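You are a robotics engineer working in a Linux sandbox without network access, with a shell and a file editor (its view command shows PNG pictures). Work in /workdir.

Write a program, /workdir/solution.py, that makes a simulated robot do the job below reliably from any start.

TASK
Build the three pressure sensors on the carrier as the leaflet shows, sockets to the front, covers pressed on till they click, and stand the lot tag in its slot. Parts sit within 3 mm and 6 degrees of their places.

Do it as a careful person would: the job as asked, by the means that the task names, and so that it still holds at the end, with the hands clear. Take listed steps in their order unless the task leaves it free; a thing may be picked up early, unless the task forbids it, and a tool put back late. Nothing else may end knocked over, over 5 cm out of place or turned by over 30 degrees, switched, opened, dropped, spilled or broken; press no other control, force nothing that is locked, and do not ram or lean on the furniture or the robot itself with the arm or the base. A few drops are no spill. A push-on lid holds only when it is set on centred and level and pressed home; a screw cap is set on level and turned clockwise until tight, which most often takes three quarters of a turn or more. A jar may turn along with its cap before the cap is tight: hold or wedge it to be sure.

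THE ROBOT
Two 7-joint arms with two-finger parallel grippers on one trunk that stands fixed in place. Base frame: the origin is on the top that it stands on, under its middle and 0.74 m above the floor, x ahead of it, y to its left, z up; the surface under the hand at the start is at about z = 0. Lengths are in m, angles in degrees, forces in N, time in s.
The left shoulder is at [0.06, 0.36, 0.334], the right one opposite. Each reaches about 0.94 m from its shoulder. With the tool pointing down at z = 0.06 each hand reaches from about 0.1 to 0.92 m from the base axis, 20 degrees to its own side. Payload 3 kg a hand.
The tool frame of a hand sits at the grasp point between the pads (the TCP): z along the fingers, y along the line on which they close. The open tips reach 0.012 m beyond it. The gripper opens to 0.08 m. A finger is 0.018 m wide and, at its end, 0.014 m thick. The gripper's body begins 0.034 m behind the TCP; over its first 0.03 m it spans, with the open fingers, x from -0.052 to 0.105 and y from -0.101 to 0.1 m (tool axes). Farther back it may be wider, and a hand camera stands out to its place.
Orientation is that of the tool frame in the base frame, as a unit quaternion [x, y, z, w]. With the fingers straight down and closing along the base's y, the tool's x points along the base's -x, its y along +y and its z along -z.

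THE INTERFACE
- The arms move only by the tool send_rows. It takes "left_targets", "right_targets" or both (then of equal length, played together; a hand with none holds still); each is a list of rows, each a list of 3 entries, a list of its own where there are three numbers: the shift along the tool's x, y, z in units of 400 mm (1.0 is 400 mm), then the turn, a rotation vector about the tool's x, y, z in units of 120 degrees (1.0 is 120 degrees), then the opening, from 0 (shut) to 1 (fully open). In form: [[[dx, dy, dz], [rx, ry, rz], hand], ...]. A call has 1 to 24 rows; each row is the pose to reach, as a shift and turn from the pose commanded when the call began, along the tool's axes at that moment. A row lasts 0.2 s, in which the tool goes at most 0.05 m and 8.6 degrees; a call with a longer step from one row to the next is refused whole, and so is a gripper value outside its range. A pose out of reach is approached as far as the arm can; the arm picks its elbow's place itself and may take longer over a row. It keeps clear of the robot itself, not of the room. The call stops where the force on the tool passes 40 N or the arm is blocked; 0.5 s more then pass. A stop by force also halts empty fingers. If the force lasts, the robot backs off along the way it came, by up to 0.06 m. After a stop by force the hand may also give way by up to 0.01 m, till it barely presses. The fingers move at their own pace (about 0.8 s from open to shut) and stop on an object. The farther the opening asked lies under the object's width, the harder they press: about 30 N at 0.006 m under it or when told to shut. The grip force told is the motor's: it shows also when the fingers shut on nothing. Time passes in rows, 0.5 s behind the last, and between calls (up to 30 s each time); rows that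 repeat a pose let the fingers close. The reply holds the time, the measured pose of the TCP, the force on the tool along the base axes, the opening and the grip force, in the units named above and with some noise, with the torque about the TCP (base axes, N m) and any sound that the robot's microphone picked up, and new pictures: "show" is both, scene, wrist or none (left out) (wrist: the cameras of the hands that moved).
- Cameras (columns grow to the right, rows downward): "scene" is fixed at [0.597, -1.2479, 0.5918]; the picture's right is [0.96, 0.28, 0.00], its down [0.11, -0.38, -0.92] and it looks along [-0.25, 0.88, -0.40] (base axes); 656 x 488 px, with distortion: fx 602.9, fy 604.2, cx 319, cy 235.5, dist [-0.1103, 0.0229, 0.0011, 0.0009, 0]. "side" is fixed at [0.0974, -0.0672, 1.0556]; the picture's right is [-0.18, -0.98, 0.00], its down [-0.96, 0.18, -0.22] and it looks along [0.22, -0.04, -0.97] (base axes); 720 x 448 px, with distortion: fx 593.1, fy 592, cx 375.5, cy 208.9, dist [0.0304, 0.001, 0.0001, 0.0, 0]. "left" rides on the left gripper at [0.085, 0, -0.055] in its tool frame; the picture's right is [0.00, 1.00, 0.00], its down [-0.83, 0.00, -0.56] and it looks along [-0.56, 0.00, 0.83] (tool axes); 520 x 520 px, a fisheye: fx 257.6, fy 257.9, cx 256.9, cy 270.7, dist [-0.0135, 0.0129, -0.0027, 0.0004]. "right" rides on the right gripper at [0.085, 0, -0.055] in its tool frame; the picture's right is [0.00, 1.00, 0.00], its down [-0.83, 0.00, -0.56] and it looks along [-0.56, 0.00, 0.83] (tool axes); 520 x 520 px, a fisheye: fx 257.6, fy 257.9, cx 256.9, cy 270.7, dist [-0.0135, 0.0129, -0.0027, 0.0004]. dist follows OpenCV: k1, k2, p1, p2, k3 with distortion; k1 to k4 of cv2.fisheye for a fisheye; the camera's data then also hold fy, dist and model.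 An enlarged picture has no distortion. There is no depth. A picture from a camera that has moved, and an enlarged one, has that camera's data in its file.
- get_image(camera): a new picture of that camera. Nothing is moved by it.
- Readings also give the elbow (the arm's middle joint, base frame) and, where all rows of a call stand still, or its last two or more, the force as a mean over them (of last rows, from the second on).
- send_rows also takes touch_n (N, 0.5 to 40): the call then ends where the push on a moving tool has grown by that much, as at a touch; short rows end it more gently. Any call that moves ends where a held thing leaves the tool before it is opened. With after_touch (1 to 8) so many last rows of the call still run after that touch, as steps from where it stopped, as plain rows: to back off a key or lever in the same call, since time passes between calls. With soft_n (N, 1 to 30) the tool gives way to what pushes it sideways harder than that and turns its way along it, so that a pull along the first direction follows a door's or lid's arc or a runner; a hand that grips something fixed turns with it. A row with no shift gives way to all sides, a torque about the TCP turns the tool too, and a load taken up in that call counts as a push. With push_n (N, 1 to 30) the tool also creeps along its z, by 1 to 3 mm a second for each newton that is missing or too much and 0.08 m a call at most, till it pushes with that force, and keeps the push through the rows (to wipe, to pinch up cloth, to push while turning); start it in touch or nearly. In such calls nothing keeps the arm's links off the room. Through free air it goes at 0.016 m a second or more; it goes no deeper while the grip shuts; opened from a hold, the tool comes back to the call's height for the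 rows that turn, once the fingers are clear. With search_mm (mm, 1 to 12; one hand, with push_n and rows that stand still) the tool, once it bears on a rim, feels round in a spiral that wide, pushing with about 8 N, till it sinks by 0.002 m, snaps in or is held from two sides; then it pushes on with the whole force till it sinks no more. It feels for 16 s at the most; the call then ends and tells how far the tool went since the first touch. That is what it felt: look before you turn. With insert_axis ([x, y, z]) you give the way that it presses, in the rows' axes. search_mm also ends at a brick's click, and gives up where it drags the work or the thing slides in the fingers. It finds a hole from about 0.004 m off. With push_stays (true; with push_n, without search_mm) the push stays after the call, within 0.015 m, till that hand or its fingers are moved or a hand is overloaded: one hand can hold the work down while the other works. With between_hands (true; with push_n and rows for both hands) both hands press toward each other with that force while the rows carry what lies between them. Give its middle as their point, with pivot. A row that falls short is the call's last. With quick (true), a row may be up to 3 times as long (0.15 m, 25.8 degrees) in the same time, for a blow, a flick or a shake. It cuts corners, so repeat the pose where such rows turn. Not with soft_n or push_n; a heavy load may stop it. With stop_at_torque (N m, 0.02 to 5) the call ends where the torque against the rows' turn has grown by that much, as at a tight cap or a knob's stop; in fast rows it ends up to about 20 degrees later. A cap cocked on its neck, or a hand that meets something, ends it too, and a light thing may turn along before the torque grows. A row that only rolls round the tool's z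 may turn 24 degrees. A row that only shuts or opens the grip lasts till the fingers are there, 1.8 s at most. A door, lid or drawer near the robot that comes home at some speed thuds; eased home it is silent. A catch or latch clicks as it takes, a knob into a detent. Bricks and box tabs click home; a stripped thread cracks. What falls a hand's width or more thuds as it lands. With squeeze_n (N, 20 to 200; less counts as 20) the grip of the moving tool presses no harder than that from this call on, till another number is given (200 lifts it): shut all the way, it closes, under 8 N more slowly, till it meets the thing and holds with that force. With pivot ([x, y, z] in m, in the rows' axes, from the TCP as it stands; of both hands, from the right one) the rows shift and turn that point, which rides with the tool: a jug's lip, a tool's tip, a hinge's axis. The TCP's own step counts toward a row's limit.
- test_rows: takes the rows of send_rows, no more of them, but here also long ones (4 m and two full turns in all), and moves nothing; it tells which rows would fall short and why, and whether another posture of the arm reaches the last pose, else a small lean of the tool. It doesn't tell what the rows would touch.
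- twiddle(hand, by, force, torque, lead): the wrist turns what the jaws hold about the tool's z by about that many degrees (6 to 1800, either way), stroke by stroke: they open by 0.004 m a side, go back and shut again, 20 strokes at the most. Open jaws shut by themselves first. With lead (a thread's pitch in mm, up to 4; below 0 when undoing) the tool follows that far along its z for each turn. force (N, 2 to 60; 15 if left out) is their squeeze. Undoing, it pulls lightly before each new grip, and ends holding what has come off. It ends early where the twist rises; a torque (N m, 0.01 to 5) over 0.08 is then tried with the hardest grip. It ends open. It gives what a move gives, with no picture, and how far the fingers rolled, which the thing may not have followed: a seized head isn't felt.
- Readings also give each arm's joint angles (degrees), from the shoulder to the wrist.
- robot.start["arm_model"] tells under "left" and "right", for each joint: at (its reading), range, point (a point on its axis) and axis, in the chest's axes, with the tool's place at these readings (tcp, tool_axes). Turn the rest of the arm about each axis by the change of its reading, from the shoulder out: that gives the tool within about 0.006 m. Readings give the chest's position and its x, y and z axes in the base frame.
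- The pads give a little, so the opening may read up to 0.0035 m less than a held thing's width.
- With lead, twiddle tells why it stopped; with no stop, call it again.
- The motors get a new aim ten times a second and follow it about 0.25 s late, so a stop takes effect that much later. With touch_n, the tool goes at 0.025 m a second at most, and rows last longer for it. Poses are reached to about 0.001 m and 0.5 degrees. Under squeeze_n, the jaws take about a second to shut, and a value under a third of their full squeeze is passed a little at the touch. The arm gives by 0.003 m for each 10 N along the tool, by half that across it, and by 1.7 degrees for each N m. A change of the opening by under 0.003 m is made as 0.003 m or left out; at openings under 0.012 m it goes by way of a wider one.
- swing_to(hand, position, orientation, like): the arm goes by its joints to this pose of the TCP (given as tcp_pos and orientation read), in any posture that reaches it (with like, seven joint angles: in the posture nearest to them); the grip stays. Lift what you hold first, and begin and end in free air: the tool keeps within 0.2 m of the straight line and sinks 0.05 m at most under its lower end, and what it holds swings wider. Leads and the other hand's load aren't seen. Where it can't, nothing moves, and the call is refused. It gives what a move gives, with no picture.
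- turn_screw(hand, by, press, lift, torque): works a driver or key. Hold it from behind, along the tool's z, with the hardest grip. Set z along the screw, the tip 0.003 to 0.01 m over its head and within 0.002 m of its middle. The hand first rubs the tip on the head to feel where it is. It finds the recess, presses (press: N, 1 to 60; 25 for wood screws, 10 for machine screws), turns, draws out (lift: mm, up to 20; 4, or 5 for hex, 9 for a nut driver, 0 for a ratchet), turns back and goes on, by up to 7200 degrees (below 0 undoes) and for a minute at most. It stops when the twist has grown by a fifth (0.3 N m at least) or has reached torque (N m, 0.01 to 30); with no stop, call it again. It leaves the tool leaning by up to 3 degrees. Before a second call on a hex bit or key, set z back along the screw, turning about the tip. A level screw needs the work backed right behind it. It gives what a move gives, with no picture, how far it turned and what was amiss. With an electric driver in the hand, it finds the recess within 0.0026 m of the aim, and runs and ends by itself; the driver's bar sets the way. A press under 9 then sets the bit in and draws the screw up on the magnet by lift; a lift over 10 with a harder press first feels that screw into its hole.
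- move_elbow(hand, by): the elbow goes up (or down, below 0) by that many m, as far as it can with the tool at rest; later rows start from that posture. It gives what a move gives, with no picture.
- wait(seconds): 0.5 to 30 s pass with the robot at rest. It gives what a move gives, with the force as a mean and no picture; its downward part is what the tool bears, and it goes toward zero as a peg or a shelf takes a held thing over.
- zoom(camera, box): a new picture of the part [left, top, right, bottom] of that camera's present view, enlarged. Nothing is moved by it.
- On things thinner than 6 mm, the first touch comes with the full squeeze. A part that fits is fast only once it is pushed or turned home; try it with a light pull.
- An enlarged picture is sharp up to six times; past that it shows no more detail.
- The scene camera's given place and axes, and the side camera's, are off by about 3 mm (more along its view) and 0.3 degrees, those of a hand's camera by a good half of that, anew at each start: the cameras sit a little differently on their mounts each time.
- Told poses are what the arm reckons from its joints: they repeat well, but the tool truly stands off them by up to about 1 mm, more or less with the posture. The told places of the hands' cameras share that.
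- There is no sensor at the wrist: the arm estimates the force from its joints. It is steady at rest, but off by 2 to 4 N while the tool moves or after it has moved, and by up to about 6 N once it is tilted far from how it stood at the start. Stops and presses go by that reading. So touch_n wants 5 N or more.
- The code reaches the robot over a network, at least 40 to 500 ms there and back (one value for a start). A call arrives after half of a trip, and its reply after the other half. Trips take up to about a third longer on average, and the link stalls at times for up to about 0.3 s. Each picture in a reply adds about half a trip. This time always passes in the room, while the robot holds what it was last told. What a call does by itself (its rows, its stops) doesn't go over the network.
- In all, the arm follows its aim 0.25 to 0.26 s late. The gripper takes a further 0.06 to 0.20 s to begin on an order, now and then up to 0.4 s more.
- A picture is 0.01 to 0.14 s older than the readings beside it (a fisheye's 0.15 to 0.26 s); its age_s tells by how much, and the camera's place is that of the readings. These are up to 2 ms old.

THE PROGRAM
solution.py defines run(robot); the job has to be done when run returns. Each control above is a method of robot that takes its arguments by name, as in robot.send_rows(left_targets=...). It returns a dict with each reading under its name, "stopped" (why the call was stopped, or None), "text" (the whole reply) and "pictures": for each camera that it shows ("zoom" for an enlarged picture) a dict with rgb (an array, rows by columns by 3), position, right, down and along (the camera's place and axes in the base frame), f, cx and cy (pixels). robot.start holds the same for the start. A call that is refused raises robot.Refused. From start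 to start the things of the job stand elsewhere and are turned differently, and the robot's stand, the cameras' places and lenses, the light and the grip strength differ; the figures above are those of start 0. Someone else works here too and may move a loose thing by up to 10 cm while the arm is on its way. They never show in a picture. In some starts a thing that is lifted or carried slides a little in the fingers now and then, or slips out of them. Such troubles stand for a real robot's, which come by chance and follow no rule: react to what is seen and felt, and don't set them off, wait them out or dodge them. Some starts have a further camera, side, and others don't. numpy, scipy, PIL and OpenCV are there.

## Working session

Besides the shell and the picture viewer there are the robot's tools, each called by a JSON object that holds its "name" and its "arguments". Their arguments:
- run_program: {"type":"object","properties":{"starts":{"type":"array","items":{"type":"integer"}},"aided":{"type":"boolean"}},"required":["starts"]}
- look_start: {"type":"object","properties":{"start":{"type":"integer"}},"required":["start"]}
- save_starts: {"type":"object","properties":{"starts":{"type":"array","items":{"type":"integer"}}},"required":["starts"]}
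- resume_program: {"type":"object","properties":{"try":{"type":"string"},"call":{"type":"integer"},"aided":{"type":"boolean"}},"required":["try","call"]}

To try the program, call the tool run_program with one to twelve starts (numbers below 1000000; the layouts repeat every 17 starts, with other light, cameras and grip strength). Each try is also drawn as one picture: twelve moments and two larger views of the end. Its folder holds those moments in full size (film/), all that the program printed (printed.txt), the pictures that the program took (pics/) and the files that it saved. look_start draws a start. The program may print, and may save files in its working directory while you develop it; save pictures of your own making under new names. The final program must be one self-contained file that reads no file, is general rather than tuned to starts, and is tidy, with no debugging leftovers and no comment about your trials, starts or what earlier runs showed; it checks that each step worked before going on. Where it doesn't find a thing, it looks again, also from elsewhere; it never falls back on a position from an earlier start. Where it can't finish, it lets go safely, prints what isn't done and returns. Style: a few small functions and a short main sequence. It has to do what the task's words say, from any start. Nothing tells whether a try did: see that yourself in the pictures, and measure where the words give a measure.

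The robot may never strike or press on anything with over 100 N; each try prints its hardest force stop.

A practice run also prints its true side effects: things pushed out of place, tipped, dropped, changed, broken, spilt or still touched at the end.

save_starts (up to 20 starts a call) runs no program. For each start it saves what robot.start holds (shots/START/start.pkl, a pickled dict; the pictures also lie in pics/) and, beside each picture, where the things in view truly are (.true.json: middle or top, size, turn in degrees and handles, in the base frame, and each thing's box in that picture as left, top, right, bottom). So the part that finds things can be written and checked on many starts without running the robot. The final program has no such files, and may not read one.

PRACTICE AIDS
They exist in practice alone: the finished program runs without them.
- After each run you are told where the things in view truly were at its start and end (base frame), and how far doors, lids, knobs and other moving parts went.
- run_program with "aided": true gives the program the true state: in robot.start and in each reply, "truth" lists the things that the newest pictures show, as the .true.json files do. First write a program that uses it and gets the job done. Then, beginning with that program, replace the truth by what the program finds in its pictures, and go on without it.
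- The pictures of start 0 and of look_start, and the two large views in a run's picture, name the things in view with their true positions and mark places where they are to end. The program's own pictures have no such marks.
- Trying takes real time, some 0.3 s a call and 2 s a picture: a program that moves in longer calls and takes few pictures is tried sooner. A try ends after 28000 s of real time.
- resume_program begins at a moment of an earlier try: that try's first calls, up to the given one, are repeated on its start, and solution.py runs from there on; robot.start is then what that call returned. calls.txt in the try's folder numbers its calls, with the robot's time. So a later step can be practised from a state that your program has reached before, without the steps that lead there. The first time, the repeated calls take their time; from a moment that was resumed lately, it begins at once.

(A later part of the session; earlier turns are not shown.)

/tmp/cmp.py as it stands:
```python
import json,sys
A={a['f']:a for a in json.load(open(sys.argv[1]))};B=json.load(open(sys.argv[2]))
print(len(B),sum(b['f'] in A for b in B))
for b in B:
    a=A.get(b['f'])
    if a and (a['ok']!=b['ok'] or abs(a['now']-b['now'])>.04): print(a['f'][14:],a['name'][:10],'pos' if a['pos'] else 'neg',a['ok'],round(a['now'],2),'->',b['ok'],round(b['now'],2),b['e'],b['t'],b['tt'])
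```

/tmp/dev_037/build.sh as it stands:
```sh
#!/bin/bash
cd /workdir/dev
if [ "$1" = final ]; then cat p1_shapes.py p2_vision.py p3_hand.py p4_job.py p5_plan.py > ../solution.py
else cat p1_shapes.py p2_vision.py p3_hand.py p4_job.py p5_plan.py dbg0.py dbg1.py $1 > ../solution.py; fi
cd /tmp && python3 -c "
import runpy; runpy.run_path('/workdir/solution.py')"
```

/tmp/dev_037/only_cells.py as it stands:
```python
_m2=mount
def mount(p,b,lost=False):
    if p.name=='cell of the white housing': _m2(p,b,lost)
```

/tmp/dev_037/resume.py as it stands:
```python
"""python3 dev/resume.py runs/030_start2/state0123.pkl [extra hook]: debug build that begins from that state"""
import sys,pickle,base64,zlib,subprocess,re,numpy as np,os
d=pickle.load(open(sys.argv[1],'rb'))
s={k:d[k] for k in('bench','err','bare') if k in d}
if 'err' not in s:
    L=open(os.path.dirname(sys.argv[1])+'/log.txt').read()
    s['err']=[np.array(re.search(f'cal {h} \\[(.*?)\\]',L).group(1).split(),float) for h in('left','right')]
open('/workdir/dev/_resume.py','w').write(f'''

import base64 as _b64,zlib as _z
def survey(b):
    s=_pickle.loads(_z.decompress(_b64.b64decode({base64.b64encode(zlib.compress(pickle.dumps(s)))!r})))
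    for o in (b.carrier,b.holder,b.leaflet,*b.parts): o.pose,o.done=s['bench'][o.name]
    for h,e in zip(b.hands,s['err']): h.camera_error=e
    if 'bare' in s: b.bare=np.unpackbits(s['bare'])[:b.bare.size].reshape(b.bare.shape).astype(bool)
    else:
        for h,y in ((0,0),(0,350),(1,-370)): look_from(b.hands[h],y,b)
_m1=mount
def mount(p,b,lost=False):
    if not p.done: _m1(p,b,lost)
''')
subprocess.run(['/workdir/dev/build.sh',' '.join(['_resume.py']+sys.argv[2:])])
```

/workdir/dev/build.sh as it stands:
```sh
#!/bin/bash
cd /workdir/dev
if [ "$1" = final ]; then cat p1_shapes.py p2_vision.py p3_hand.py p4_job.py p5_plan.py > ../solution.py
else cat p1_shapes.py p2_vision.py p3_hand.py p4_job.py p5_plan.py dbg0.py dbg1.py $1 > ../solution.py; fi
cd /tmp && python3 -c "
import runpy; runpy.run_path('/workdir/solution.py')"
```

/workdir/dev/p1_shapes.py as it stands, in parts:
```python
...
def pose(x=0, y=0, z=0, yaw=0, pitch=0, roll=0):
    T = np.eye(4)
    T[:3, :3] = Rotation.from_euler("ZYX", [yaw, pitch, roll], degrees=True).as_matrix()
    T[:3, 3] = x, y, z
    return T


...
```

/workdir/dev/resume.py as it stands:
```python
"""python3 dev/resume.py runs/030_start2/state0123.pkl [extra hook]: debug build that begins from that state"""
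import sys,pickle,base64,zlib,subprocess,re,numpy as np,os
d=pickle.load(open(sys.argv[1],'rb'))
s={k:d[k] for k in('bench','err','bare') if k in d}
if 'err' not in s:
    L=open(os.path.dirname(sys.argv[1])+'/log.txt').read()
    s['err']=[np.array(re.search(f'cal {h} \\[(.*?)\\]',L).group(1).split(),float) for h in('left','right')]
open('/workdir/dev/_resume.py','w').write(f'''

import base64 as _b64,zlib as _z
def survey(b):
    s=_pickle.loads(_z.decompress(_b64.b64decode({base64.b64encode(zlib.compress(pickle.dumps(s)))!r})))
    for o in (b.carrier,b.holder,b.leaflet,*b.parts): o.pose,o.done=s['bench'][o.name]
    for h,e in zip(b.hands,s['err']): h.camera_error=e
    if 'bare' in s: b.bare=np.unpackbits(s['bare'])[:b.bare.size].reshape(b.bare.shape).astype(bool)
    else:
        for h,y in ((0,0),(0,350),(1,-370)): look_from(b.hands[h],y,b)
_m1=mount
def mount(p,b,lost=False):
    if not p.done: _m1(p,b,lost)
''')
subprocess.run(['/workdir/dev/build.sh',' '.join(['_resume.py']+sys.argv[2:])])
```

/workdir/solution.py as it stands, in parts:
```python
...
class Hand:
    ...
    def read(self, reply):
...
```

```bash
cd /workdir; for i in $(seq 110); do [ -f /tmp/new32.done ] && break; sleep 5; done; python3 /tmp/cmp.py /tmp/R32_new2.json /tmp/R32_new3.json; sed -n '/NEG/,$p' /tmp/new32.txt
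```

```text
93 93
028_start4/rec0166.pkl cell of th neg False 0.12 -> False 0.06 [144.0, 18.0, 35.0] 90 0
028_start4/rec0182.pkl cell of th neg False 0.19 -> False 0.09 [102.0, 16.0, 15.0] 138 0
028_start4/rec0198.pkl cell of th neg False 0.08 -> False 0.04 [107.0, 16.0, -1.0] 89 0
028_start4/rec0265.pkl cell of th neg False 0.12 -> False 0.06 [104.0, 14.0, 12.0] 180 0
028_start4/rec0273.pkl cell of th neg False 0.1 -> False 0.05 [144.0, 18.0, 34.0] 90 0
028_start4/rec0636.pkl cell of th neg False 0.11 -> False 0.05 [4.0, 1.0, 4.0] 180 0
028_start4/rec0653.pkl cell of th neg False 0.09 -> False 0.05 [3.0, 3.0, -1.0] 140 0
028_start4/rec0685.pkl cell of th neg False 0.08 -> False 0.04 [143.0, 26.0, 11.0] 90 0
029_start13/rec0224.pkl cell of th neg False 0.11 -> False 0.06 [57.0, 115.0, 13.0] 139 0
029_start13/rec0240.pkl cell of th neg False 0.09 -> False 0.05 [-102.0, 125.0, 28.0] 90 0
029_start2/rec0221.pkl cell of th neg False 0.1 -> False 0.05 [148.0, 24.0, 15.0] 90 0
029_start2/rec0319.pkl cell of th neg False 0.08 -> False 0.04 [10.0, 16.0, 18.0] 39 0
029_start2/rec0327.pkl cell of th neg False 0.27 -> False 0.14 [145.0, 21.0, 42.0] 90 0
029_start2/rec0639.pkl cell of th neg False 0.14 -> False 0.07 [4.0, 1.0, 12.0] 59 0
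030_start2/rec0250.pkl cell of th neg False 0.33 -> False 0.17 [144.0, 28.0, 45.0] 90 0
030_start2/rec0584.pkl cell of th neg False 0.28 -> False 0.21 [105.0, 26.0, 14.0] 90 0
030_start2/rec0947.pkl cell of th neg False 0.1 -> False 0.05 [147.0, 24.0, 15.0] 90 0
037_start11/rec0243.pkl cell of th neg False 0.16 -> False 0.08 [99.0, 35.0, 12.0] 90 0
037_start11/rec0368.pkl cell of th neg False 0.11 -> False 0.06 [155.0, 45.0, 3.0] 75 0
037_start11/rec1768.pkl cell of th neg False 0.16 -> False 0.08 [-50.0, 169.0, 13.0] 90 90
037_start7/rec0299.pkl cell of th neg False 0.15 -> False 0.08 [80.0, -16.0, 10.0] 90 0
NEG false
  028_4/0709 cell of  0.09>0.23 t48/0 [73.0, 30.0, 7.0]
  029_2/0173 cell of  0.07>0.24 t50/0 [90.0, 28.0, 7.0]
  029_2/0197 cell of  0.02>0.17 t90/0 [94.0, 33.0, 12.0]
  029_2/0213 cell of  0.07>0.24 t50/0 [90.0, 29.0, 7.0]
  029_2/0327 cell of  0.05>0.14 t90/0 [145.0, 21.0, 42.0]
  029_2/0599 cell of  0.07>0.25 t50/0 [90.0, 28.0, 7.0]
  029_4/0190 cell of  0.10>0.20 t48/0 [74.0, 30.0, 6.0]
  029_4/0214 cell of  0.08>0.21 t48/0 [74.0, 30.0, 6.0]
  029_4/0334 cell of  0.13>0.18 t47/0 [74.0, 30.0, 6.0]
  029_4/0366 cell of  0.06>0.18 t48/0 [74.0, 30.0, 6.0]
  030_2/0194 cell of  0.30>0.50 t180/0 [2.0, 1.0, 0.0]
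  030_2/0218 cell of  0.08>0.25 t50/0 [77.0, 28.0, 6.0]
  030_2/0250 cell of  0.08>0.17 t90/0 [144.0, 28.0, 45.0]
  030_2/0584 cell of  0.08>0.21 t90/0 [105.0, 26.0, 14.0]
  037_7/0259 cell of  0.01>0.14 t90/148 [-127.0, 269.0, 6.0]
pos quantiles [0.24 0.27 0.61 1.05]
```

```bash
cd /workdir; cat dev/only_cells.py; cat dev/rep.py; cat dev/p[1-5]_*.py | awk 'length>120{print NR": "length": "$0}'; dev/build.sh
```

```text
_m2=mount
def mount(p,b,lost=False):
    if p.kind is CELLS: _m2(p,b,True)
import sys,glob,re,numpy as np
for d in sorted(glob.glob(f'/workdir/runs/{sys.argv[1]}_*'),key=lambda d:int(d.split('start')[1])):
    print('==',d.split('/')[-1],end=' ')
    try:
        L=[l for l in open(d+'/trace.txt').read().split('\n')[:-1] if 'elbow' in l]
        E=np.array([[int(v) for v in re.search(r'elbow \[(.*?)\]',l).group(1).split()] for l in L])
        i=abs(E[:,1]).argmax(); k=E[:,2].argmin()
        print('t',L[-1].split()[0],'elbow max|y|',E[i],L[i].split()[1],'min z',E[k],L[k].split()[1])
        out=[]
        for l in open(d+'/log.txt'):
            c=l.split()[1]; l=l.strip().replace('; the commanded pose is now the measured one','')
            if 'FELL' in l: out.append('\n  '+c+' FELL '+' '.join(l.split('FELL')[1].split('[')[0].split()[::1]).replace('of the ','').replace(' housing','' if 'cell' in l else ' hous'))
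            elif 'left the tool' in l: out.append('\n  '+c+' SLIP')
            elif 'recog' in l: out.append('r'+re.search(r'tilt (\d+) M',l).group(1)+('/'+l.split()[-1] if '|' in l else '')+':'+re.search(r' M (\S+)',l).group(1))
            elif 'OTHER' in l: out.append('O'+l.split('land ')[1].split()[0])
            elif 'slipped out' in l and out and out[-1][0]=='\n': pass
            elif ('STOP' in l and 'it sank' not in l) or 'MISSING' in l: out.append('['+c+' '+' '.join(l.split()[2:])[:110]+']')
            elif '  !' in l: out.append('['+c+' '+l.split('!')[1].strip()[:50]+']')
            elif 'HIGH' in l: out.append('H'+l.split('HIGH')[1].split()[0])
            elif ' SEATED' in l and 'NOT' not in l: out.append('.' if not re.search(r'tilt (\d+)$',l) or int(re.search(r'tilt (\d+)$',l).group(1))<4 else '<BAD '+c+l[-40:]+'>')
            elif 'cpu' in l: out.append('\n  '+' '.join(l.split()[2:]))
        print('  '+' '.join(out))
    except Exception as e: print(e)
```

{"name": "run_program", "arguments": {"starts": [61,59,44,42], "aided": true}}

```text
start 61: the program ran to its end; ended at 652 s after 433 calls; force stops 0; side effects: none; picture: runs/051_start61/film.png
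truly, at the start (base frame, m): lot tag middle [0.372, -0.257, 0.027], turned -94.0 degrees; white sensor housing middle [0.2, 0.419, 0.014], turned -99.0 degrees; pressure cell middle [0.228, -0.178, 0.01], turned -94.0 degrees; red sensor board middle [0.3, -0.326, 0.02], turned -94.0 degrees; black sensor housing middle [0.185, 0.531, 0.014], turned -92.0 degrees; pressure cell middle [0.224, -0.247, 0.01], turned -94.0 degrees; green sensor board middle [0.309, -0.179, 0.02], turned -94.0 degrees; blue sensor housing middle [0.292, 0.329, 0.014], turned -122.0 degrees; pressure cell middle [0.219, -0.317, 0.01], turned -94.0 degrees; yellow sensor board middle [0.305, -0.253, 0.02], turned -94.0 degrees; white sensor cover middle [0.305, 0.53, 0.005], turned -93.0 degrees; black sensor cover middle [0.428, 0.299, 0.005], turned -113.0 degrees; blue sensor cover middle [0.438, 0.403, 0.005], turned -83.0 degrees; leaflet middle [0.617, 0.125, 0.133], turned -89.0 degrees; sensor parts holder middle [0.282, -0.251, 0.008], turned -94.0 degrees
truly, at the end (base frame, m): lot tag middle [0.285, -0.054, 0.029], turned 0.0 degrees; white sensor housing middle [0.278, 0.185, 0.022], turned -90.0 degrees; pressure cell middle [0.286, 0.185, 0.016], turned -115.0 degrees; red sensor board middle [0.286, 0.186, 0.028], turned -90.0 degrees; black sensor housing middle [0.278, 0.095, 0.022], turned -90.0 degrees; pressure cell middle [0.285, 0.095, 0.016], turned -120.0 degrees; green sensor board middle [0.285, 0.095, 0.028], turned -90.0 degrees; blue sensor housing middle [0.278, 0.005, 0.022], turned -90.0 degrees; pressure cell middle [0.286, 0.004, 0.016], turned -109.0 degrees; yellow sensor board middle [0.286, 0.005, 0.028], turned -90.0 degrees; white sensor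 cover middle [0.285, 0.185, 0.034], turned -90.0 degrees; black sensor cover middle [0.285, 0.095, 0.034], turned -90.0 degrees; blue sensor cover middle [0.285, 0.005, 0.034], turned -90.0 degrees; sensor parts holder middle [0.282, -0.251, 0.008], turned -94.0 degrees

start 59: the program ran to its end; ended at 616 s after 394 calls; force stops 0; side effects: none; picture: runs/051_start59/film.png
truly, at the start (base frame, m): lot tag middle [0.427, -0.314, 0.027], turned -81.0 degrees; white sensor housing middle [0.261, 0.297, 0.014], turned -102.0 degrees; pressure cell middle [0.27, -0.268, 0.01], turned -81.0 degrees; red sensor board middle [0.372, -0.397, 0.02], turned -81.0 degrees; black sensor housing middle [0.206, 0.402, 0.014], turned -117.0 degrees; pressure cell middle [0.281, -0.337, 0.01], turned -81.0 degrees; green sensor board middle [0.349, -0.251, 0.02], turned -81.0 degrees; blue sensor housing middle [0.284, 0.192, 0.014], turned -94.0 degrees; pressure cell middle [0.292, -0.406, 0.01], turned -81.0 degrees; yellow sensor board middle [0.361, -0.324, 0.02], turned -81.0 degrees; white sensor cover middle [0.334, 0.435, 0.005], turned -71.0 degrees; black sensor cover middle [0.394, 0.205, 0.005], turned -78.0 degrees; blue sensor cover middle [0.431, 0.289, 0.005], turned -80.0 degrees; leaflet middle [0.605, 0.092, 0.133], turned -96.0 degrees; sensor parts holder middle [0.338, -0.328, 0.008], turned -81.0 degrees
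truly, at the end (base frame, m): lot tag middle [0.285, -0.154, 0.029], turned 0.0 degrees; white sensor housing middle [0.278, 0.085, 0.022], turned -90.0 degrees; pressure cell middle [0.285, 0.085, 0.016], turned -115.0 degrees; red sensor board middle [0.285, 0.085, 0.028], turned -90.0 degrees; black sensor housing middle [0.278, -0.005, 0.022], turned -90.0 degrees; pressure cell middle [0.285, -0.005, 0.016], turned -74.0 degrees; green sensor board middle [0.285, -0.004, 0.028], turned -90.0 degrees; blue sensor housing middle [0.278, -0.095, 0.022], turned -90.0 degrees; pressure cell middle [0.285, -0.095, 0.016], turned -78.0 degrees; yellow sensor board middle [0.285, -0.095, 0.028], turned -90.0 degrees; white sensor cover middle [0.285, 0.085, 0.034], turned -90.0 degrees; black sensor cover middle [0.285, -0.005, 0.034], turned -90.0 degrees; blue sensor cover middle [0.285, -0.095, 0.034], turned -90.0 degrees; sensor parts holder middle [0.338, -0.328, 0.008], turned -81.0 degrees

start 44: the program ran to its end; ended at 710 s after 464 calls; force stops 0; side effects: none; picture: runs/051_start44/film.png
truly, at the start (base frame, m): lot tag middle [0.372, -0.257, 0.027], turned -94.0 degrees; white sensor housing middle [0.2, 0.419, 0.014], turned -99.0 degrees; pressure cell middle [0.228, -0.178, 0.01], turned -94.0 degrees; red sensor board middle [0.3, -0.326, 0.02], turned -94.0 degrees; black sensor housing middle [0.185, 0.531, 0.014], turned -92.0 degrees; pressure cell middle [0.224, -0.247, 0.01], turned -94.0 degrees; green sensor board middle [0.309, -0.179, 0.02], turned -94.0 degrees; blue sensor housing middle [0.292, 0.329, 0.014], turned -122.0 degrees; pressure cell middle [0.219, -0.317, 0.01], turned -94.0 degrees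; yellow sensor board middle [0.305, -0.253, 0.02], turned -94.0 degrees; white sensor cover middle [0.305, 0.53, 0.005], turned -93.0 degrees; black sensor cover middle [0.428, 0.299, 0.005], turned -113.0 degrees; blue sensor cover middle [0.438, 0.403, 0.005], turned -83.0 degrees; leaflet middle [0.617, 0.125, 0.133], turned -89.0 degrees; sensor parts holder middle [0.282, -0.251, 0.008], turned -94.0 degrees
truly, at the end (base frame, m): lot tag middle [0.285, -0.054, 0.029], turned 0.0 degrees; white sensor housing middle [0.278, 0.185, 0.022], turned -90.0 degrees; pressure cell middle [0.285, 0.185, 0.016], turned -117.0 degrees; red sensor board middle [0.285, 0.186, 0.028], turned -90.0 degrees; black sensor housing middle [0.278, 0.095, 0.022], turned -90.0 degrees; pressure cell middle [0.285, 0.095, 0.016], turned -80.0 degrees; green sensor board middle [0.286, 0.095, 0.028], turned -90.0 degrees; blue sensor housing middle [0.278, 0.005, 0.022], turned -90.0 degrees; pressure cell middle [0.285, 0.005, 0.016], turned -125.0 degrees; yellow sensor board middle [0.284, 0.004, 0.028], turned -90.0 degrees; white sensor cover middle [0.285, 0.185, 0.034], turned -90.0 degrees; black sensor cover middle [0.285, 0.095, 0.034], turned -90.0 degrees; blue sensor cover middle [0.285, 0.005, 0.034], turned -90.0 degrees; sensor parts holder middle [0.281, -0.251, 0.008], turned -94.0 degrees
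cell of the black housing: it slipped out of the fingers

start 42: the program ran to its end; ended at 643 s after 393 calls; force stops 0; side effects: none; picture: runs/051_start42/film.png
truly, at the start (base frame, m): lot tag middle [0.427, -0.314, 0.027], turned -81.0 degrees; white sensor housing middle [0.261, 0.297, 0.014], turned -102.0 degrees; pressure cell middle [0.27, -0.268, 0.01], turned -81.0 degrees; red sensor board middle [0.372, -0.397, 0.02], turned -81.0 degrees; black sensor housing middle [0.206, 0.402, 0.014], turned -117.0 degrees; pressure cell middle [0.281, -0.337, 0.01], turned -81.0 degrees; green sensor board middle [0.349, -0.251, 0.02], turned -81.0 degrees; blue sensor housing middle [0.284, 0.192, 0.014], turned -94.0 degrees; pressure cell middle [0.292, -0.406, 0.01], turned -81.0 degrees; yellow sensor board middle [0.361, -0.324, 0.02], turned -81.0 degrees; white sensor cover middle [0.334, 0.435, 0.005], turned -71.0 degrees; black sensor cover middle [0.394, 0.205, 0.005], turned -78.0 degrees; blue sensor cover middle [0.431, 0.289, 0.005], turned -80.0 degrees; leaflet middle [0.605, 0.092, 0.133], turned -96.0 degrees; sensor parts holder middle [0.338, -0.328, 0.008], turned -81.0 degrees
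truly, at the end (base frame, m): lot tag middle [0.285, -0.154, 0.029], turned 0.0 degrees; white sensor housing middle [0.278, 0.085, 0.022], turned -90.0 degrees; pressure cell middle [0.285, 0.085, 0.016], turned -115.0 degrees; red sensor board middle [0.286, 0.085, 0.028], turned -90.0 degrees; black sensor housing middle [0.278, -0.005, 0.022], turned -90.0 degrees; pressure cell middle [0.285, -0.004, 0.016], turned -94.0 degrees; green sensor board middle [0.285, -0.004, 0.028], turned -90.0 degrees; blue sensor housing middle [0.278, -0.095, 0.022], turned -90.0 degrees; pressure cell middle [0.285, -0.095, 0.016], turned -79.0 degrees; yellow sensor board middle [0.286, -0.094, 0.028], turned -90.0 degrees; white sensor cover middle [0.285, 0.085, 0.034], turned -90.0 degrees; black sensor cover middle [0.285, -0.005, 0.034], turned -90.0 degrees; blue sensor cover middle [0.285, -0.095, 0.034], turned -90.0 degrees; sensor parts holder middle [0.338, -0.328, 0.008], turned -81.0 degrees
```

```bash
cd /workdir; ls runs/051_start61/state*; python3 - <<'E'
import pickle,glob,numpy as np
exec(open('/workdir/dev/p1_shapes.py').read())
for f in sorted(glob.glob('/workdir/runs/051_start61/state*.pkl')):
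    d=pickle.load(open(f,'rb')); B=d['bench']
    if B['cell of the black housing'][1] and not B['cell of the blue housing'][1]:
        B['cell of the blue housing']=(pose(419,-400,0),False); pickle.dump(d,open('/tmp/state61.pkl','wb')); print(f); break
E
cat > dev/_lost.py <<'E'
_m3=mount
def mount(p,b,lost=False): _m3(p,b,lost or p.name=='cell of the blue housing')
E
python3 dev/resume.py /tmp/state61.pkl _lost.py; tail -5 solution.py
```

```text
runs/051_start61/state0047.pkl
runs/051_start61/state0067.pkl
runs/051_start61/state0090.pkl
runs/051_start61/state0116.pkl
runs/051_start61/state0152.pkl
runs/051_start61/state0188.pkl
runs/051_start61/state0224.pkl
runs/051_start61/state0260.pkl
runs/051_start61/state0280.pkl
runs/051_start61/state0319.pkl
runs/051_start61/state0346.pkl
runs/051_start61/state0377.pkl
runs/051_start61/state0408.pkl
/workdir/runs/051_start61/state0188.pkl
_m1=mount
def mount(p,b,lost=False):
    if not p.done: _m1(p,b,lost)
_m3=mount
def mount(p,b,lost=False): _m3(p,b,lost or p.name=='cell of the blue housing')
```

{"name": "resume_program", "arguments": {"try": "050_start61", "call": 215, "aided": true}}

```text
start 61: the program ran to its end; ended at 724 s after 253 calls; force stops 0; side effects: none; picture: runs/052_start61/film.png
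truly, at the start (base frame, m): lot tag middle [0.372, -0.257, 0.027], turned -94.0 degrees; white sensor housing middle [0.2, 0.419, 0.014], turned -99.0 degrees; pressure cell middle [0.228, -0.178, 0.01], turned -94.0 degrees; red sensor board middle [0.3, -0.326, 0.02], turned -94.0 degrees; black sensor housing middle [0.185, 0.531, 0.014], turned -92.0 degrees; pressure cell middle [0.224, -0.247, 0.01], turned -94.0 degrees; green sensor board middle [0.309, -0.179, 0.02], turned -94.0 degrees; blue sensor housing middle [0.292, 0.329, 0.014], turned -122.0 degrees; pressure cell middle [0.219, -0.317, 0.01], turned -94.0 degrees; yellow sensor board middle [0.305, -0.253, 0.02], turned -94.0 degrees; white sensor cover middle [0.305, 0.53, 0.005], turned -93.0 degrees; black sensor cover middle [0.428, 0.299, 0.005], turned -113.0 degrees; blue sensor cover middle [0.438, 0.403, 0.005], turned -83.0 degrees; leaflet middle [0.617, 0.125, 0.133], turned -89.0 degrees; sensor parts holder middle [0.282, -0.251, 0.008], turned -94.0 degrees
truly, at the end (base frame, m): lot tag middle [0.285, -0.054, 0.029], turned 0.0 degrees; white sensor housing middle [0.278, 0.185, 0.022], turned -90.0 degrees; pressure cell middle [0.286, 0.185, 0.016], turned -101.0 degrees; red sensor board middle [0.286, 0.185, 0.028], turned -90.0 degrees; black sensor housing middle [0.279, 0.095, 0.022], turned -90.0 degrees; pressure cell middle [0.286, 0.095, 0.016], turned -120.0 degrees; green sensor board middle [0.286, 0.094, 0.028], turned -90.0 degrees; blue sensor housing middle [0.278, 0.005, 0.022], turned -90.0 degrees; pressure cell middle [0.285, 0.005, 0.016], turned -133.0 degrees; yellow sensor board middle [0.286, 0.005, 0.028], turned -90.0 degrees; white sensor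 cover middle [0.285, 0.185, 0.034], turned -90.0 degrees; black sensor cover middle [0.286, 0.095, 0.034], turned -90.0 degrees; blue sensor cover middle [0.285, 0.005, 0.034], turned -90.0 degrees; sensor parts holder middle [0.281, -0.251, 0.008], turned -94.0 degrees
```

```bash
cd /workdir; python3 dev/rep.py 052; dev/build.sh drop.py
```

```text
== 052_start61 t 724s elbow max|y| [209 443 612] c146 min z [ 150 -127  544] c75
  r108/0:0.0 r0/0:0.93 . O3 . . O2 . . . . . 
  cpu 43 wall 395
```

{"name": "run_program", "arguments": {"starts": [55,50,46,49,51,52], "aided": true}}

```text
start 55: the program ran to its end; ended at 2092 s after 1103 calls; force stops 2, the hardest at 40 N; side effects: none; picture: runs/053_start55/film.png
truly, at the start (base frame, m): lot tag middle [0.344, -0.337, 0.027], turned -86.0 degrees; white sensor housing middle [0.173, 0.226, 0.014], turned -94.0 degrees; pressure cell middle [0.192, -0.277, 0.01], turned -86.0 degrees; red sensor board middle [0.282, -0.415, 0.02], turned -86.0 degrees; black sensor housing middle [0.256, 0.395, 0.014], turned -124.0 degrees; pressure cell middle [0.197, -0.347, 0.01], turned -86.0 degrees; green sensor board middle [0.272, -0.267, 0.02], turned -86.0 degrees; blue sensor housing middle [0.139, 0.119, 0.014], turned -60.0 degrees; pressure cell middle [0.201, -0.416, 0.01], turned -86.0 degrees; yellow sensor board middle [0.277, -0.341, 0.02], turned -86.0 degrees; white sensor cover middle [0.509, 0.303, 0.005], turned -70.0 degrees; black sensor cover middle [0.419, 0.163, 0.005], turned -61.0 degrees; blue sensor cover middle [0.402, 0.327, 0.005], turned -58.0 degrees; leaflet middle [0.629, -0.037, 0.133], turned -93.0 degrees; sensor parts holder middle [0.254, -0.343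, 0.008], turned -86.0 degrees
truly, at the end (base frame, m): lot tag middle [0.406, 0.318, 0.021], turned 89.0 degrees; white sensor housing middle [0.278, 0.085, 0.022], turned -90.0 degrees; pressure cell middle [0.281, -0.306, 0.01], turned -95.0 degrees; red sensor board middle [0.286, 0.085, 0.028], turned -90.0 degrees; black sensor housing middle [0.278, -0.004, 0.022], turned -90.0 degrees; pressure cell middle [0.286, -0.004, 0.016], turned -116.0 degrees; green sensor board middle [0.285, -0.005, 0.028], turned -90.0 degrees; blue sensor housing middle [0.278, -0.095, 0.022], turned -90.0 degrees; pressure cell middle [0.286, -0.095, 0.016], turned -60.0 degrees; yellow sensor board middle [0.285, -0.095, 0.028], turned -90.0 degrees; white sensor cover middle [0.285, 0.085, 0.034], turned -90.0 degrees; black sensor cover middle [0.285, -0.004, 0.034], turned -90.0 degrees; blue sensor cover middle [0.285, -0.095, 0.034], turned -90.0 degrees; leaflet middle [0.629, -0.037, 0.133], turned -93.0 degrees
blue housing: it slipped out of the fingers
black housing: it slipped out of the fingers
white housing: it slipped out of the fingers
cell of the white housing: it slipped out of the fingers
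cell of the white housing: there was no room to grip it
cell of the white housing: there was no room to grip it
cell of the white housing: there was no room to grip it
cell of the white housing: there was no room to grip it
cell of the white housing: there was no room to grip it
cell of the white housing: there was no room to grip it
cell of the white housing: there was no room to grip it
cell of the white housing: there was no room to grip it
cell of the white housing: there was no room to grip it
GAVE UP the cell of the white housing could not be put in
cell of the black housing: it slipped out of the fingers
cell of the blue housing: it slipped out of the fingers
red board: it slipped out of the fingers
blue cover: it slipped out of the fingers
lot tag: it slipped out of the fingers
lot tag: there is no room to set it down
lot tag: there is no room to set it down
lot tag: there is no room to set it down
lot tag: there is no room to set it down
lot tag: the right hand fell short
lot tag: the right hand fell short
lot tag: the right hand fell short
lot tag: the right hand fell short
lot tag: the right hand fell short
GAVE UP the lot tag could not be put in

start 50: the program ran to its end; ended at 1097 s after 532 calls; force stops 0; side effects: none; picture: runs/053_start50/film.png
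truly, at the start (base frame, m): lot tag middle [0.426, -0.438, 0.027], turned -74.0 degrees; white sensor housing middle [0.155, 0.225, 0.014], turned -89.0 degrees; pressure cell middle [0.265, -0.411, 0.01], turned -74.0 degrees; red sensor board middle [0.382, -0.528, 0.02], turned -74.0 degrees; black sensor housing middle [0.239, 0.315, 0.014], turned -128.0 degrees; pressure cell middle [0.284, -0.479, 0.01], turned -74.0 degrees; green sensor board middle [0.342, -0.385, 0.02], turned -74.0 degrees; blue sensor housing middle [0.246, 0.125, 0.014], turned -118.0 degrees; pressure cell middle [0.303, -0.546, 0.01], turned -74.0 degrees; yellow sensor board middle [0.362, -0.457, 0.02], turned -74.0 degrees; white sensor cover middle [0.365, 0.309, 0.005], turned -96.0 degrees; black sensor cover middle [0.397, 0.057, 0.005], turned -125.0 degrees; blue sensor cover middle [0.373, 0.172, 0.005], turned -78.0 degrees; leaflet middle [0.607, -0.008, 0.133], turned -81.0 degrees; sensor parts holder middle [0.34, -0.463, 0.008], turned -74.0 degrees
truly, at the end (base frame, m): lot tag middle [0.285, -0.254, 0.029], turned 0.0 degrees; white sensor housing middle [0.278, -0.015, 0.022], turned -90.0 degrees; pressure cell middle [0.285, -0.014, 0.016], turned -47.0 degrees; red sensor board middle [0.284, -0.015, 0.028], turned -90.0 degrees; black sensor housing middle [0.278, -0.105, 0.022], turned -90.0 degrees; pressure cell middle [0.286, -0.105, 0.016], turned -79.0 degrees; green sensor board middle [0.285, -0.105, 0.028], turned -91.0 degrees; blue sensor housing middle [0.278, -0.195, 0.022], turned -90.0 degrees; pressure cell middle [0.285, -0.195, 0.016], turned -74.0 degrees; yellow sensor board middle [0.286, -0.194, 0.028], turned -90.0 degrees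; white sensor cover middle [0.285, -0.015, 0.034], turned -90.0 degrees; black sensor cover middle [0.285, -0.105, 0.034], turned -90.0 degrees; blue sensor cover middle [0.285, -0.195, 0.034], turned -90.0 degrees; sensor parts holder middle [0.339, -0.463, 0.008], turned -74.0 degrees
blue housing: it slipped out of the fingers
cell of the white housing: it slipped out of the fingers
cell of the black housing: it slipped out of the fingers
cell of the blue housing: it slipped out of the fingers
red board: it slipped out of the fingers
lot tag: it slipped out of the fingers

start 46: the program ran to its end; ended at 1167 s after 700 calls; force stops 0; side effects: none; picture: runs/053_start46/film.png
truly, at the start (base frame, m): lot tag middle [0.397, -0.23, 0.027], turned -63.0 degrees; white sensor housing middle [0.248, 0.409, 0.014], turned -85.0 degrees; pressure cell middle [0.233, -0.234, 0.01], turned -63.0 degrees; red sensor board middle [0.37, -0.326, 0.02], turned -63.0 degrees; black sensor housing middle [0.287, 0.521, 0.014], turned -71.0 degrees; pressure cell middle [0.265, -0.297, 0.01], turned -63.0 degrees; green sensor board middle [0.304, -0.194, 0.02], turned -63.0 degrees; blue sensor housing middle [0.138, 0.177, 0.014], turned -104.0 degrees; pressure cell middle [0.296, -0.359, 0.01], turned -63.0 degrees; yellow sensor board middle [0.337, -0.26, 0.02], turned -63.0 degrees; white sensor cover middle [0.423, 0.499, 0.005], turned -88.0 degrees; black sensor cover middle [0.42, 0.297, 0.005], turned -81.0 degrees; blue sensor cover middle [0.398, 0.402, 0.005], turned -66.0 degrees; leaflet middle [0.615, 0.036, 0.133], turned -84.0 degrees; sensor parts holder middle [0.316, -0.271, 0.008], turned -63.0 degrees
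truly, at the end (base frame, m): lot tag middle [0.285, -0.054, 0.029], turned 180.0 degrees; white sensor housing middle [0.278, 0.185, 0.022], turned -90.0 degrees; pressure cell middle [0.285, 0.185, 0.016], turned -77.0 degrees; red sensor board middle [0.285, 0.185, 0.028], turned -90.0 degrees; black sensor housing middle [0.278, 0.095, 0.022], turned -90.0 degrees; pressure cell middle [0.285, 0.095, 0.016], turned -76.0 degrees; green sensor board middle [0.285, 0.095, 0.028], turned -90.0 degrees; blue sensor housing middle [0.278, 0.005, 0.022], turned -90.0 degrees; pressure cell middle [0.285, 0.005, 0.016], turned -71.0 degrees; yellow sensor board middle [0.285, 0.005, 0.028], turned -90.0 degrees; white sensor cover middle [0.285, 0.185, 0.034], turned -90.0 degrees; black sensor cover middle [0.285, 0.095, 0.034], turned -90.0 degrees; blue sensor cover middle [0.285, 0.005, 0.034], turned -90.0 degrees; sensor parts holder middle [0.316, -0.271, 0.008], turned -63.0 degrees
black housing: it slipped out of the fingers
cell of the white housing: it slipped out of the fingers
cell of the black housing: it slipped out of the fingers
cell of the blue housing: it slipped out of the fingers
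red board: it slipped out of the fingers
yellow board: it slipped out of the fingers
black cover: it slipped out of the fingers
lot tag: it slipped out of the fingers

start 49: the program ran to its end; ended at 1474 s after 774 calls; force stops 0; side effects: none; picture: runs/053_start49/film.png
truly, at the start (base frame, m): lot tag middle [0.42, -0.3, 0.027], turned -121.0 degrees; white sensor housing middle [0.238, 0.407, 0.014], turned -110.0 degrees; pressure cell middle [0.33, -0.164, 0.01], turned -121.0 degrees; red sensor board middle [0.325, -0.329, 0.02], turned -121.0 degrees; black sensor housing middle [0.262, 0.499, 0.014], turned -112.0 degrees; pressure cell middle [0.294, -0.224, 0.01], turned -121.0 degrees; green sensor board middle [0.401, -0.202, 0.02], turned -121.0 degrees; blue sensor housing middle [0.246, 0.295, 0.014], turned -98.0 degrees; pressure cell middle [0.258, -0.284, 0.01], turned -121.0 degrees; yellow sensor board middle [0.363, -0.266, 0.02], turned -121.0 degrees; white sensor cover middle [0.402, 0.529, 0.005], turned -98.0 degrees; black sensor cover middle [0.412, 0.24, 0.005], turned -78.0 degrees; blue sensor cover middle [0.433, 0.377, 0.005], turned -78.0 degrees; leaflet middle [0.593, 0.157, 0.133], turned -91.0 degrees; sensor parts holder middle [0.343, -0.254, 0.008], turned -121.0 degrees
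truly, at the end (base frame, m): lot tag middle [0.285, -0.054, 0.029], turned -1.0 degrees; white sensor housing middle [0.278, 0.185, 0.022], turned -90.0 degrees; pressure cell middle [0.285, 0.186, 0.016], turned -82.0 degrees; red sensor board middle [0.286, 0.186, 0.028], turned -90.0 degrees; black sensor housing middle [0.278, 0.095, 0.022], turned -90.0 degrees; pressure cell middle [0.285, 0.095, 0.016], turned -102.0 degrees; green sensor board middle [0.285, 0.095, 0.028], turned -89.0 degrees; blue sensor housing middle [0.278, 0.005, 0.022], turned -90.0 degrees; pressure cell middle [0.285, 0.004, 0.016], turned -137.0 degrees; yellow sensor board middle [0.286, 0.004, 0.028], turned -90.0 degrees; white sensor cover middle [0.285, 0.185, 0.034], turned -90.0 degrees; black sensor cover middle [0.285, 0.095, 0.034], turned -90.0 degrees; blue sensor cover middle [0.285, 0.005, 0.034], turned -90.0 degrees; sensor parts holder middle [0.343, -0.254, 0.008], turned -121.0 degrees
black housing: it slipped out of the fingers
cell of the white housing: it slipped out of the fingers
cell of the black housing: it slipped out of the fingers
green board: it slipped out of the fingers
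white cover: it slipped out of the fingers
black cover: it is not where it was seen
blue cover: it slipped out of the fingers
lot tag: it slipped out of the fingers

start 51: the program ran to its end; ended at 1075 s after 675 calls; force stops 0; side effects: none; picture: runs/053_start51/film.png
truly, at the start (base frame, m): lot tag middle [0.478, -0.402, 0.027], turned -89.0 degrees; white sensor housing middle [0.271, 0.202, 0.014], turned -97.0 degrees; pressure cell middle [0.329, -0.336, 0.01], turned -89.0 degrees; red sensor board middle [0.413, -0.478, 0.02], turned -89.0 degrees; black sensor housing middle [0.161, 0.237, 0.014], turned -118.0 degrees; pressure cell middle [0.33, -0.406, 0.01], turned -89.0 degrees; green sensor board middle [0.409, -0.33, 0.02], turned -89.0 degrees; blue sensor housing middle [0.149, 0.034, 0.014], turned -105.0 degrees; pressure cell middle [0.332, -0.476, 0.01], turned -89.0 degrees; yellow sensor board middle [0.411, -0.404, 0.02], turned -89.0 degrees; white sensor cover middle [0.404, 0.28, 0.005], turned -90.0 degrees; black sensor cover middle [0.306, 0.088, 0.005], turned -89.0 degrees; blue sensor cover middle [0.388, 0.182, 0.005], turned -92.0 degrees; leaflet middle [0.638, -0.168, 0.133], turned -89.0 degrees; sensor parts holder middle [0.388, -0.404, 0.008], turned -89.0 degrees
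truly, at the end (base frame, m): lot tag middle [0.285, -0.254, 0.029], turned 0.0 degrees; white sensor housing middle [0.292, -0.015, 0.022], turned 90.0 degrees; pressure cell middle [0.285, -0.014, 0.016], turned -104.0 degrees; red sensor board middle [0.285, -0.014, 0.028], turned -90.0 degrees; black sensor housing middle [0.278, -0.105, 0.022], turned -90.0 degrees; pressure cell middle [0.285, -0.105, 0.016], turned -90.0 degrees; green sensor board middle [0.285, -0.105, 0.028], turned -90.0 degrees; blue sensor housing middle [0.278, -0.195, 0.022], turned -90.0 degrees; pressure cell middle [0.285, -0.195, 0.016], turned -90.0 degrees; yellow sensor board middle [0.285, -0.195, 0.028], turned -90.0 degrees; white sensor cover middle [0.285, -0.015, 0.034], turned -90.0 degrees; black sensor cover middle [0.285, -0.105, 0.034], turned -90.0 degrees; blue sensor cover middle [0.285, -0.195, 0.034], turned -90.0 degrees; sensor parts holder middle [0.388, -0.406, 0.008], turned -89.0 degrees
blue housing: it slipped out of the fingers
white housing: it slipped out of the fingers
cell of the white housing: it slipped out of the fingers
cell of the black housing: it slipped out of the fingers
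cell of the blue housing: it slipped out of the fingers
red board: it slipped out of the fingers
yellow board: it slipped out of the fingers
white cover: it slipped out of the fingers
black cover: it slipped out of the fingers
lot tag: it slipped out of the fingers

start 52: the program ran to its end; ended at 1122 s after 606 calls; force stops 0; side effects: none; picture: runs/053_start52/film.png
truly, at the start (base frame, m): lot tag middle [0.42, -0.268, 0.027], turned -87.0 degrees; white sensor housing middle [0.271, 0.34, 0.014], turned -99.0 degrees; pressure cell middle [0.268, -0.207, 0.01], turned -87.0 degrees; red sensor board middle [0.357, -0.346, 0.02], turned -87.0 degrees; black sensor housing middle [0.209, 0.456, 0.014], turned -56.0 degrees; pressure cell middle [0.272, -0.277, 0.01], turned -87.0 degrees; green sensor board middle [0.348, -0.198, 0.02], turned -87.0 degrees; blue sensor housing middle [0.193, 0.242, 0.014], turned -70.0 degrees; pressure cell middle [0.276, -0.347, 0.01], turned -87.0 degrees; yellow sensor board middle [0.353, -0.272, 0.02], turned -87.0 degrees; white sensor cover middle [0.446, 0.443, 0.005], turned -71.0 degrees; black sensor cover middle [0.375, 0.249, 0.005], turned -57.0 degrees; blue sensor cover middle [0.384, 0.35, 0.005], turned -87.0 degrees; leaflet middle [0.571, 0.156, 0.133], turned -94.0 degrees; sensor parts holder middle [0.33, -0.274, 0.008], turned -87.0 degrees
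truly, at the end (base frame, m): lot tag middle [0.285, -0.104, 0.029], turned 0.0 degrees; white sensor housing middle [0.278, 0.135, 0.022], turned -90.0 degrees; pressure cell middle [0.285, 0.135, 0.016], turned -115.0 degrees; red sensor board middle [0.285, 0.135, 0.028], turned -90.0 degrees; black sensor housing middle [0.278, 0.045, 0.022], turned -90.0 degrees; pressure cell middle [0.285, 0.046, 0.016], turned -93.0 degrees; green sensor board middle [0.285, 0.046, 0.028], turned -90.0 degrees; blue sensor housing middle [0.278, -0.045, 0.022], turned -90.0 degrees; pressure cell middle [0.285, -0.045, 0.016], turned 26.0 degrees; yellow sensor board middle [0.286, -0.045, 0.028], turned -90.0 degrees; white sensor cover middle [0.285, 0.135, 0.034], turned -90.0 degrees; black sensor cover middle [0.285, 0.045, 0.034], turned -90.0 degrees; blue sensor cover middle [0.285, -0.045, 0.034], turned -90.0 degrees; sensor parts holder middle [0.33, -0.274, 0.008], turned -87.0 degrees
black housing: it slipped out of the fingers
white housing: it is not where it was seen
cell of the black housing: it slipped out of the fingers
cell of the blue housing: it slipped out of the fingers
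green board: it slipped out of the fingers
yellow board: it slipped out of the fingers
white cover: it slipped out of the fingers
blue cover: it slipped out of the fingers
lot tag: it slipped out of the fingers
```

```bash
cd /workdir; python3 dev/rep.py 053 | cut -c1-900; grep -n "white housing" -A0 runs/053_start51/log.txt | head -0; awk '/grip white housing/{f=1} f{print} /SEATED white housing/{if(f) exit}' runs/053_start51/log.txt | cut -c1-220; ls runs/053_start51/*.png | tr '\n' ' ' | sed 's#runs/053_start51/##g' | cut -c1-900
```

```text
== 053_start46 t 1167s elbow max|y| [203 452 612] c139 min z [242 -90 348] c653
  r0/0:0.9 . 
  c93 FELL black hous r91/90:0.01 r90/90:1.0 O6 . . O4 
  c188 FELL cell white r0/0:1.07 . O4 
  c234 FELL cell black r84/0:-0.0 r0/0:1.06 . O3 
  c288 FELL cell blue r83/0:-0.0 r30/0:0.0 r0/0:0.92 O3 . 
  c364 FELL red board r89/0:0.05 r1/0:1.08 . . 
  c436 FELL yellow board r69/9:0.02 r10/9:0.76 . . 
  c529 FELL black cover . . [c587 put_in it slipped out of the fingers] 
  c588 SLIP r20/90:0.0 r90/90:0.69 O90 r90/90:0.61 O14 . 
  cpu 269 wall 1238
== 053_start49 t 1474s elbow max|y| [244 438 592] c478 min z [ 319 -179  419] c204
  . 
  c79 FELL black hous r9/9:1.4 . . 
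  c146 FELL cell white r180/180:0.59 O104 r90/90:1.01 O12 . 
  c238 FELL cell black r180/180:0.64 O101 r90/90:0.65 O12 . O4 . O2 . 
  c406 FELL green board r156/0:0.02 r0/0:1.2 . . 
  c486 FELL white cover . [c506 sight it is not where it was seen] r63/0:0.02 r53/0:0.04 r0/0:1.26 . 
  c574 FELL blue cover r79/0:0.0 r0/0:1.24 . 
  c637 FELL lot tag r101/81:0.0 r80/81:0.38 r136/81:0.01 r47/81:0.01 r85/81:0.0 r133/81:0.01 r102/81:0.0 O8 O0 . 
  cpu 303 wall 1462
== 053_start50 t 1097s elbow max|y| [ 189 -454  619] c301 min z [257 172 513] c119
  
  c60 FELL blue hous r10/10:1.28 . . . O4 
  c158 FELL cell white r48/45:0.56 O2 . O3 
  c220 FELL cell black r109/0:-0.0 r131/0:0.01 r0/0:0.98 . 
  c280 SLIP r0/0:1.25 . 
  c327 FELL red board r68/9:0.03 r10/9:0.86 . . . . . . 
  c522 FELL lot tag . 
  cpu 164 wall 1047
== 053_start51 t 1075s elbow max|y| [ 245 -431  593] c656 min z [ 239 -138  492] c254
  
  c56 FELL blue hous r100/3:0.0 r2/3:1.3 . . 
  c133 FELL white hous r0/7:0.47 . 
  c196 FELL cell white r180/169:0.66 O180 r180/180:0.66 O101 r91/90:0.62 O15 . 
  c325 FELL cell black r116/0:-0.0 r0/0:1.06 . 
  c382 FELL cell blue . 
  c401 FELL red board r136/0:-0.0 r0/0:1.39 . . 
  c478 FELL yellow board . 
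  c497 FELL white cover r29/30:0.57 . 
  c560 FELL black cover . . 
  c619 FELL lot tag r75/76:0.5 O8 . 
  cpu 229 wall 1119
== 053_start52 t 1122s elbow max|y| [ 256 -516  542] c306 min z [ 335 -399  506] c298
  . 
  c75 SLIP r0/0:1.56 . [c114 sight it is not where it was seen] r0/0:1.82 . O3 . O3 
  c199 FELL cell black r0/0:1.18 . O4 
  c248 FELL cell blue r180/180:0.74 O102 r180/180:0.65 O99 r90/90:0.59 O12 . . 
  c391 FELL green board . 
  c407 FELL yellow board r7/9:0.53 . 
  c454 FELL white cover r0/0:0.82 . . 
  c539 FELL blue cover . 
  c566 FELL lot tag r1/1:0.54 . 
  cpu 211 wall 1099
== 053_start55 t 2092s elbow max|y| [-67 433 626] c245 min z [186 -60 369] c1006
  
  c56 SLIP r8/7:1.3 . 
  c100 FELL black hous r138/24:0.01 r133/24:-0.0 r90/24:0.01 r24/24:1.35 . 
  c168 FELL white hous r180/14:0.02 r180/14:0.21 r34/14:0.0 r34/14:0.0 r90/14:0.05 r0/14:0.01 r180/14:0.04 r121/14:-0.01 r34/14:0.0 r180/14:0.24 r90/14:0.12 r180/14:0.15 r14/14:1.4 . O5 
  c323 FELL cell white r0/0:0.98 [c343 SLIDE True right [ 296 -304   29   60    0   50]] [c343 take there was no room to grip it] r0/0:0.94 [c363 SLIDE True right [ 301 -307   29   60    0   50]] [c363 take there was no room to grip it] r0/0:0.9 [c378 SLIDE False right [ 349 -406  249    0    0   16]] [c378 take there was no room to grip it] r0/0:0.92 [c392 SLIDE False right [ 352 -406  250    0    0   15]] [c392 take there was no room to grip it] r0/0:0.92 [c406 SLIDE False right [ 351 -406  250    0    0   15]] [c406 take there was no room to grip it] r0/0:0.93 [c425 SLIDE True right [ 297 -301   28   59    0   59]] [c425 take there was no room to grip it] r84/0:0.09 r0/0:0.94 [c448 SLIDE False right [ 352 -406  250    0    0   15]] [c448 take there was no room to grip it] r0/0:0.92 [c462 SLIDE False right [ 352 -406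  251    0    0   15]] [c462 take there was no room to grip it] r83/0:
  c501 FELL cell black r0/0:0.84 O5 . O5 
  c565 FELL cell blue r0/0:1.2 . O3 
  c613 FELL red board r0/0:1.27 . O3 . O3 . . . 
  c791 FELL blue cover r51/0:-0.01 r0/0:1.02 . 
  c861 FELL lot tag r90/7:0.18 r61/7:0.02 r90/7:0.01 r90/7:0.16 r90/7:0.01 O91 H28.6 H28.5 H28.7 [c954 set_down there is no room to set it down] H28.3 [c967 send_rows STOP stopped in row 8 (right hand): the force on the tool passed its limit at 40 N (the readings are] H28.6 H27.6 [c974 set_down there is no room to set it down] H28.5 [c986 send_rows STOP stopped in row 8 (right hand): the force on the tool passed its limit at 40 N (the readings are] H27.5 H28.4 [c993 set_down there is no room to set it down] H28.3 H28.6 H28.3 [c1018 set_down there is no room to set it down] [c1027 set_down the right hand fell short] [c1041 set_down the right hand fell short] [c1055 set_down the right hand fell short] [c1069 set_down the right hand fell short] [c1083 set_down the right hand fell short] [c1083 GAVE UP the lot tag could not be put in] [c1097 set_down the right hand fell short] 
  cpu 842 wall 2496
198s c120  grip white housing left direct tool [300 196  24  -7   0  15] w 48 68
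203s c123  sight white housing [279.9 200.6  -0.2  -7.   -0.    0. ] 0.74 | est-true [ 2.  -0.6 -0.2] yaw -7.0 tilt 0
210s c127  took white housing w 47.6 [-14.4   0.  -28.4   0.  -15.    0.1]
214s c131  load [-14.7  -0.1 -28.2  -0.4 -14.7   0. ] 0.86 w 47.6 | est-true [ 2.   0.2 -0.2] yaw -1.0 tilt 0
214s c131  host [ 286.9 -105.4   -0.    -0.     0.1   -0.1] 0.86
216s c133     FELL white housing [308. -16.  80.]
216s c133   ! lower it slipped out of the fingers
222s c140  host [ 286.7 -105.3    0.3    0.1    0.1   -0.1] 0.75
222s c140  NOT SEATED white housing [ 0.3 -1.2 48.6 -0.1  0.2  0.1] 0.46 | est-true [-3.  -3.4 44.8] yaw 5.0 tilt 7
d0051_sight.png d0071_rec0.png d0071_rec1.png d0079_rec0.png d0079_rec1.png d0083_sight.png d0091_host.png d0099_host.png d0099_seat.png d0103_sight.png d0111_host.png d0119_host.png d0119_seat.png d0123_sight.png d0131_host.png d0140_host.png d0140_seat.png d0153_rec0.png d0153_rec1.png d0157_host.png d0157_seat.png d0162_sight.png d0171_host.png d0179_host.png d0179_seat.png d0186_sight.png d0194_host.png d0202_host.png d0202_seat.png d0215_rec0.png d0215_rec1.png d0219_host.png d0219_seat.png d0223_sight.png d0248_rec0.png d0248_rec1.png d0252_sight.png d0277_rec0.png d0277_rec1.png d0281_sight.png d0300_sight.png d0308_host.png d0316_host.png d0316_seat.png d0320_sight.png d0340_rec0.png d0340_rec1.png d0348_rec0.png d0348_rec1.png d0352_sight.png d0360_host.png d0368_host.png d0368_seat.png d0372_sight.png d0380_host.png d0389_host.png d0389_seat.png d0396_sight.png d0416_rec0.png d
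```

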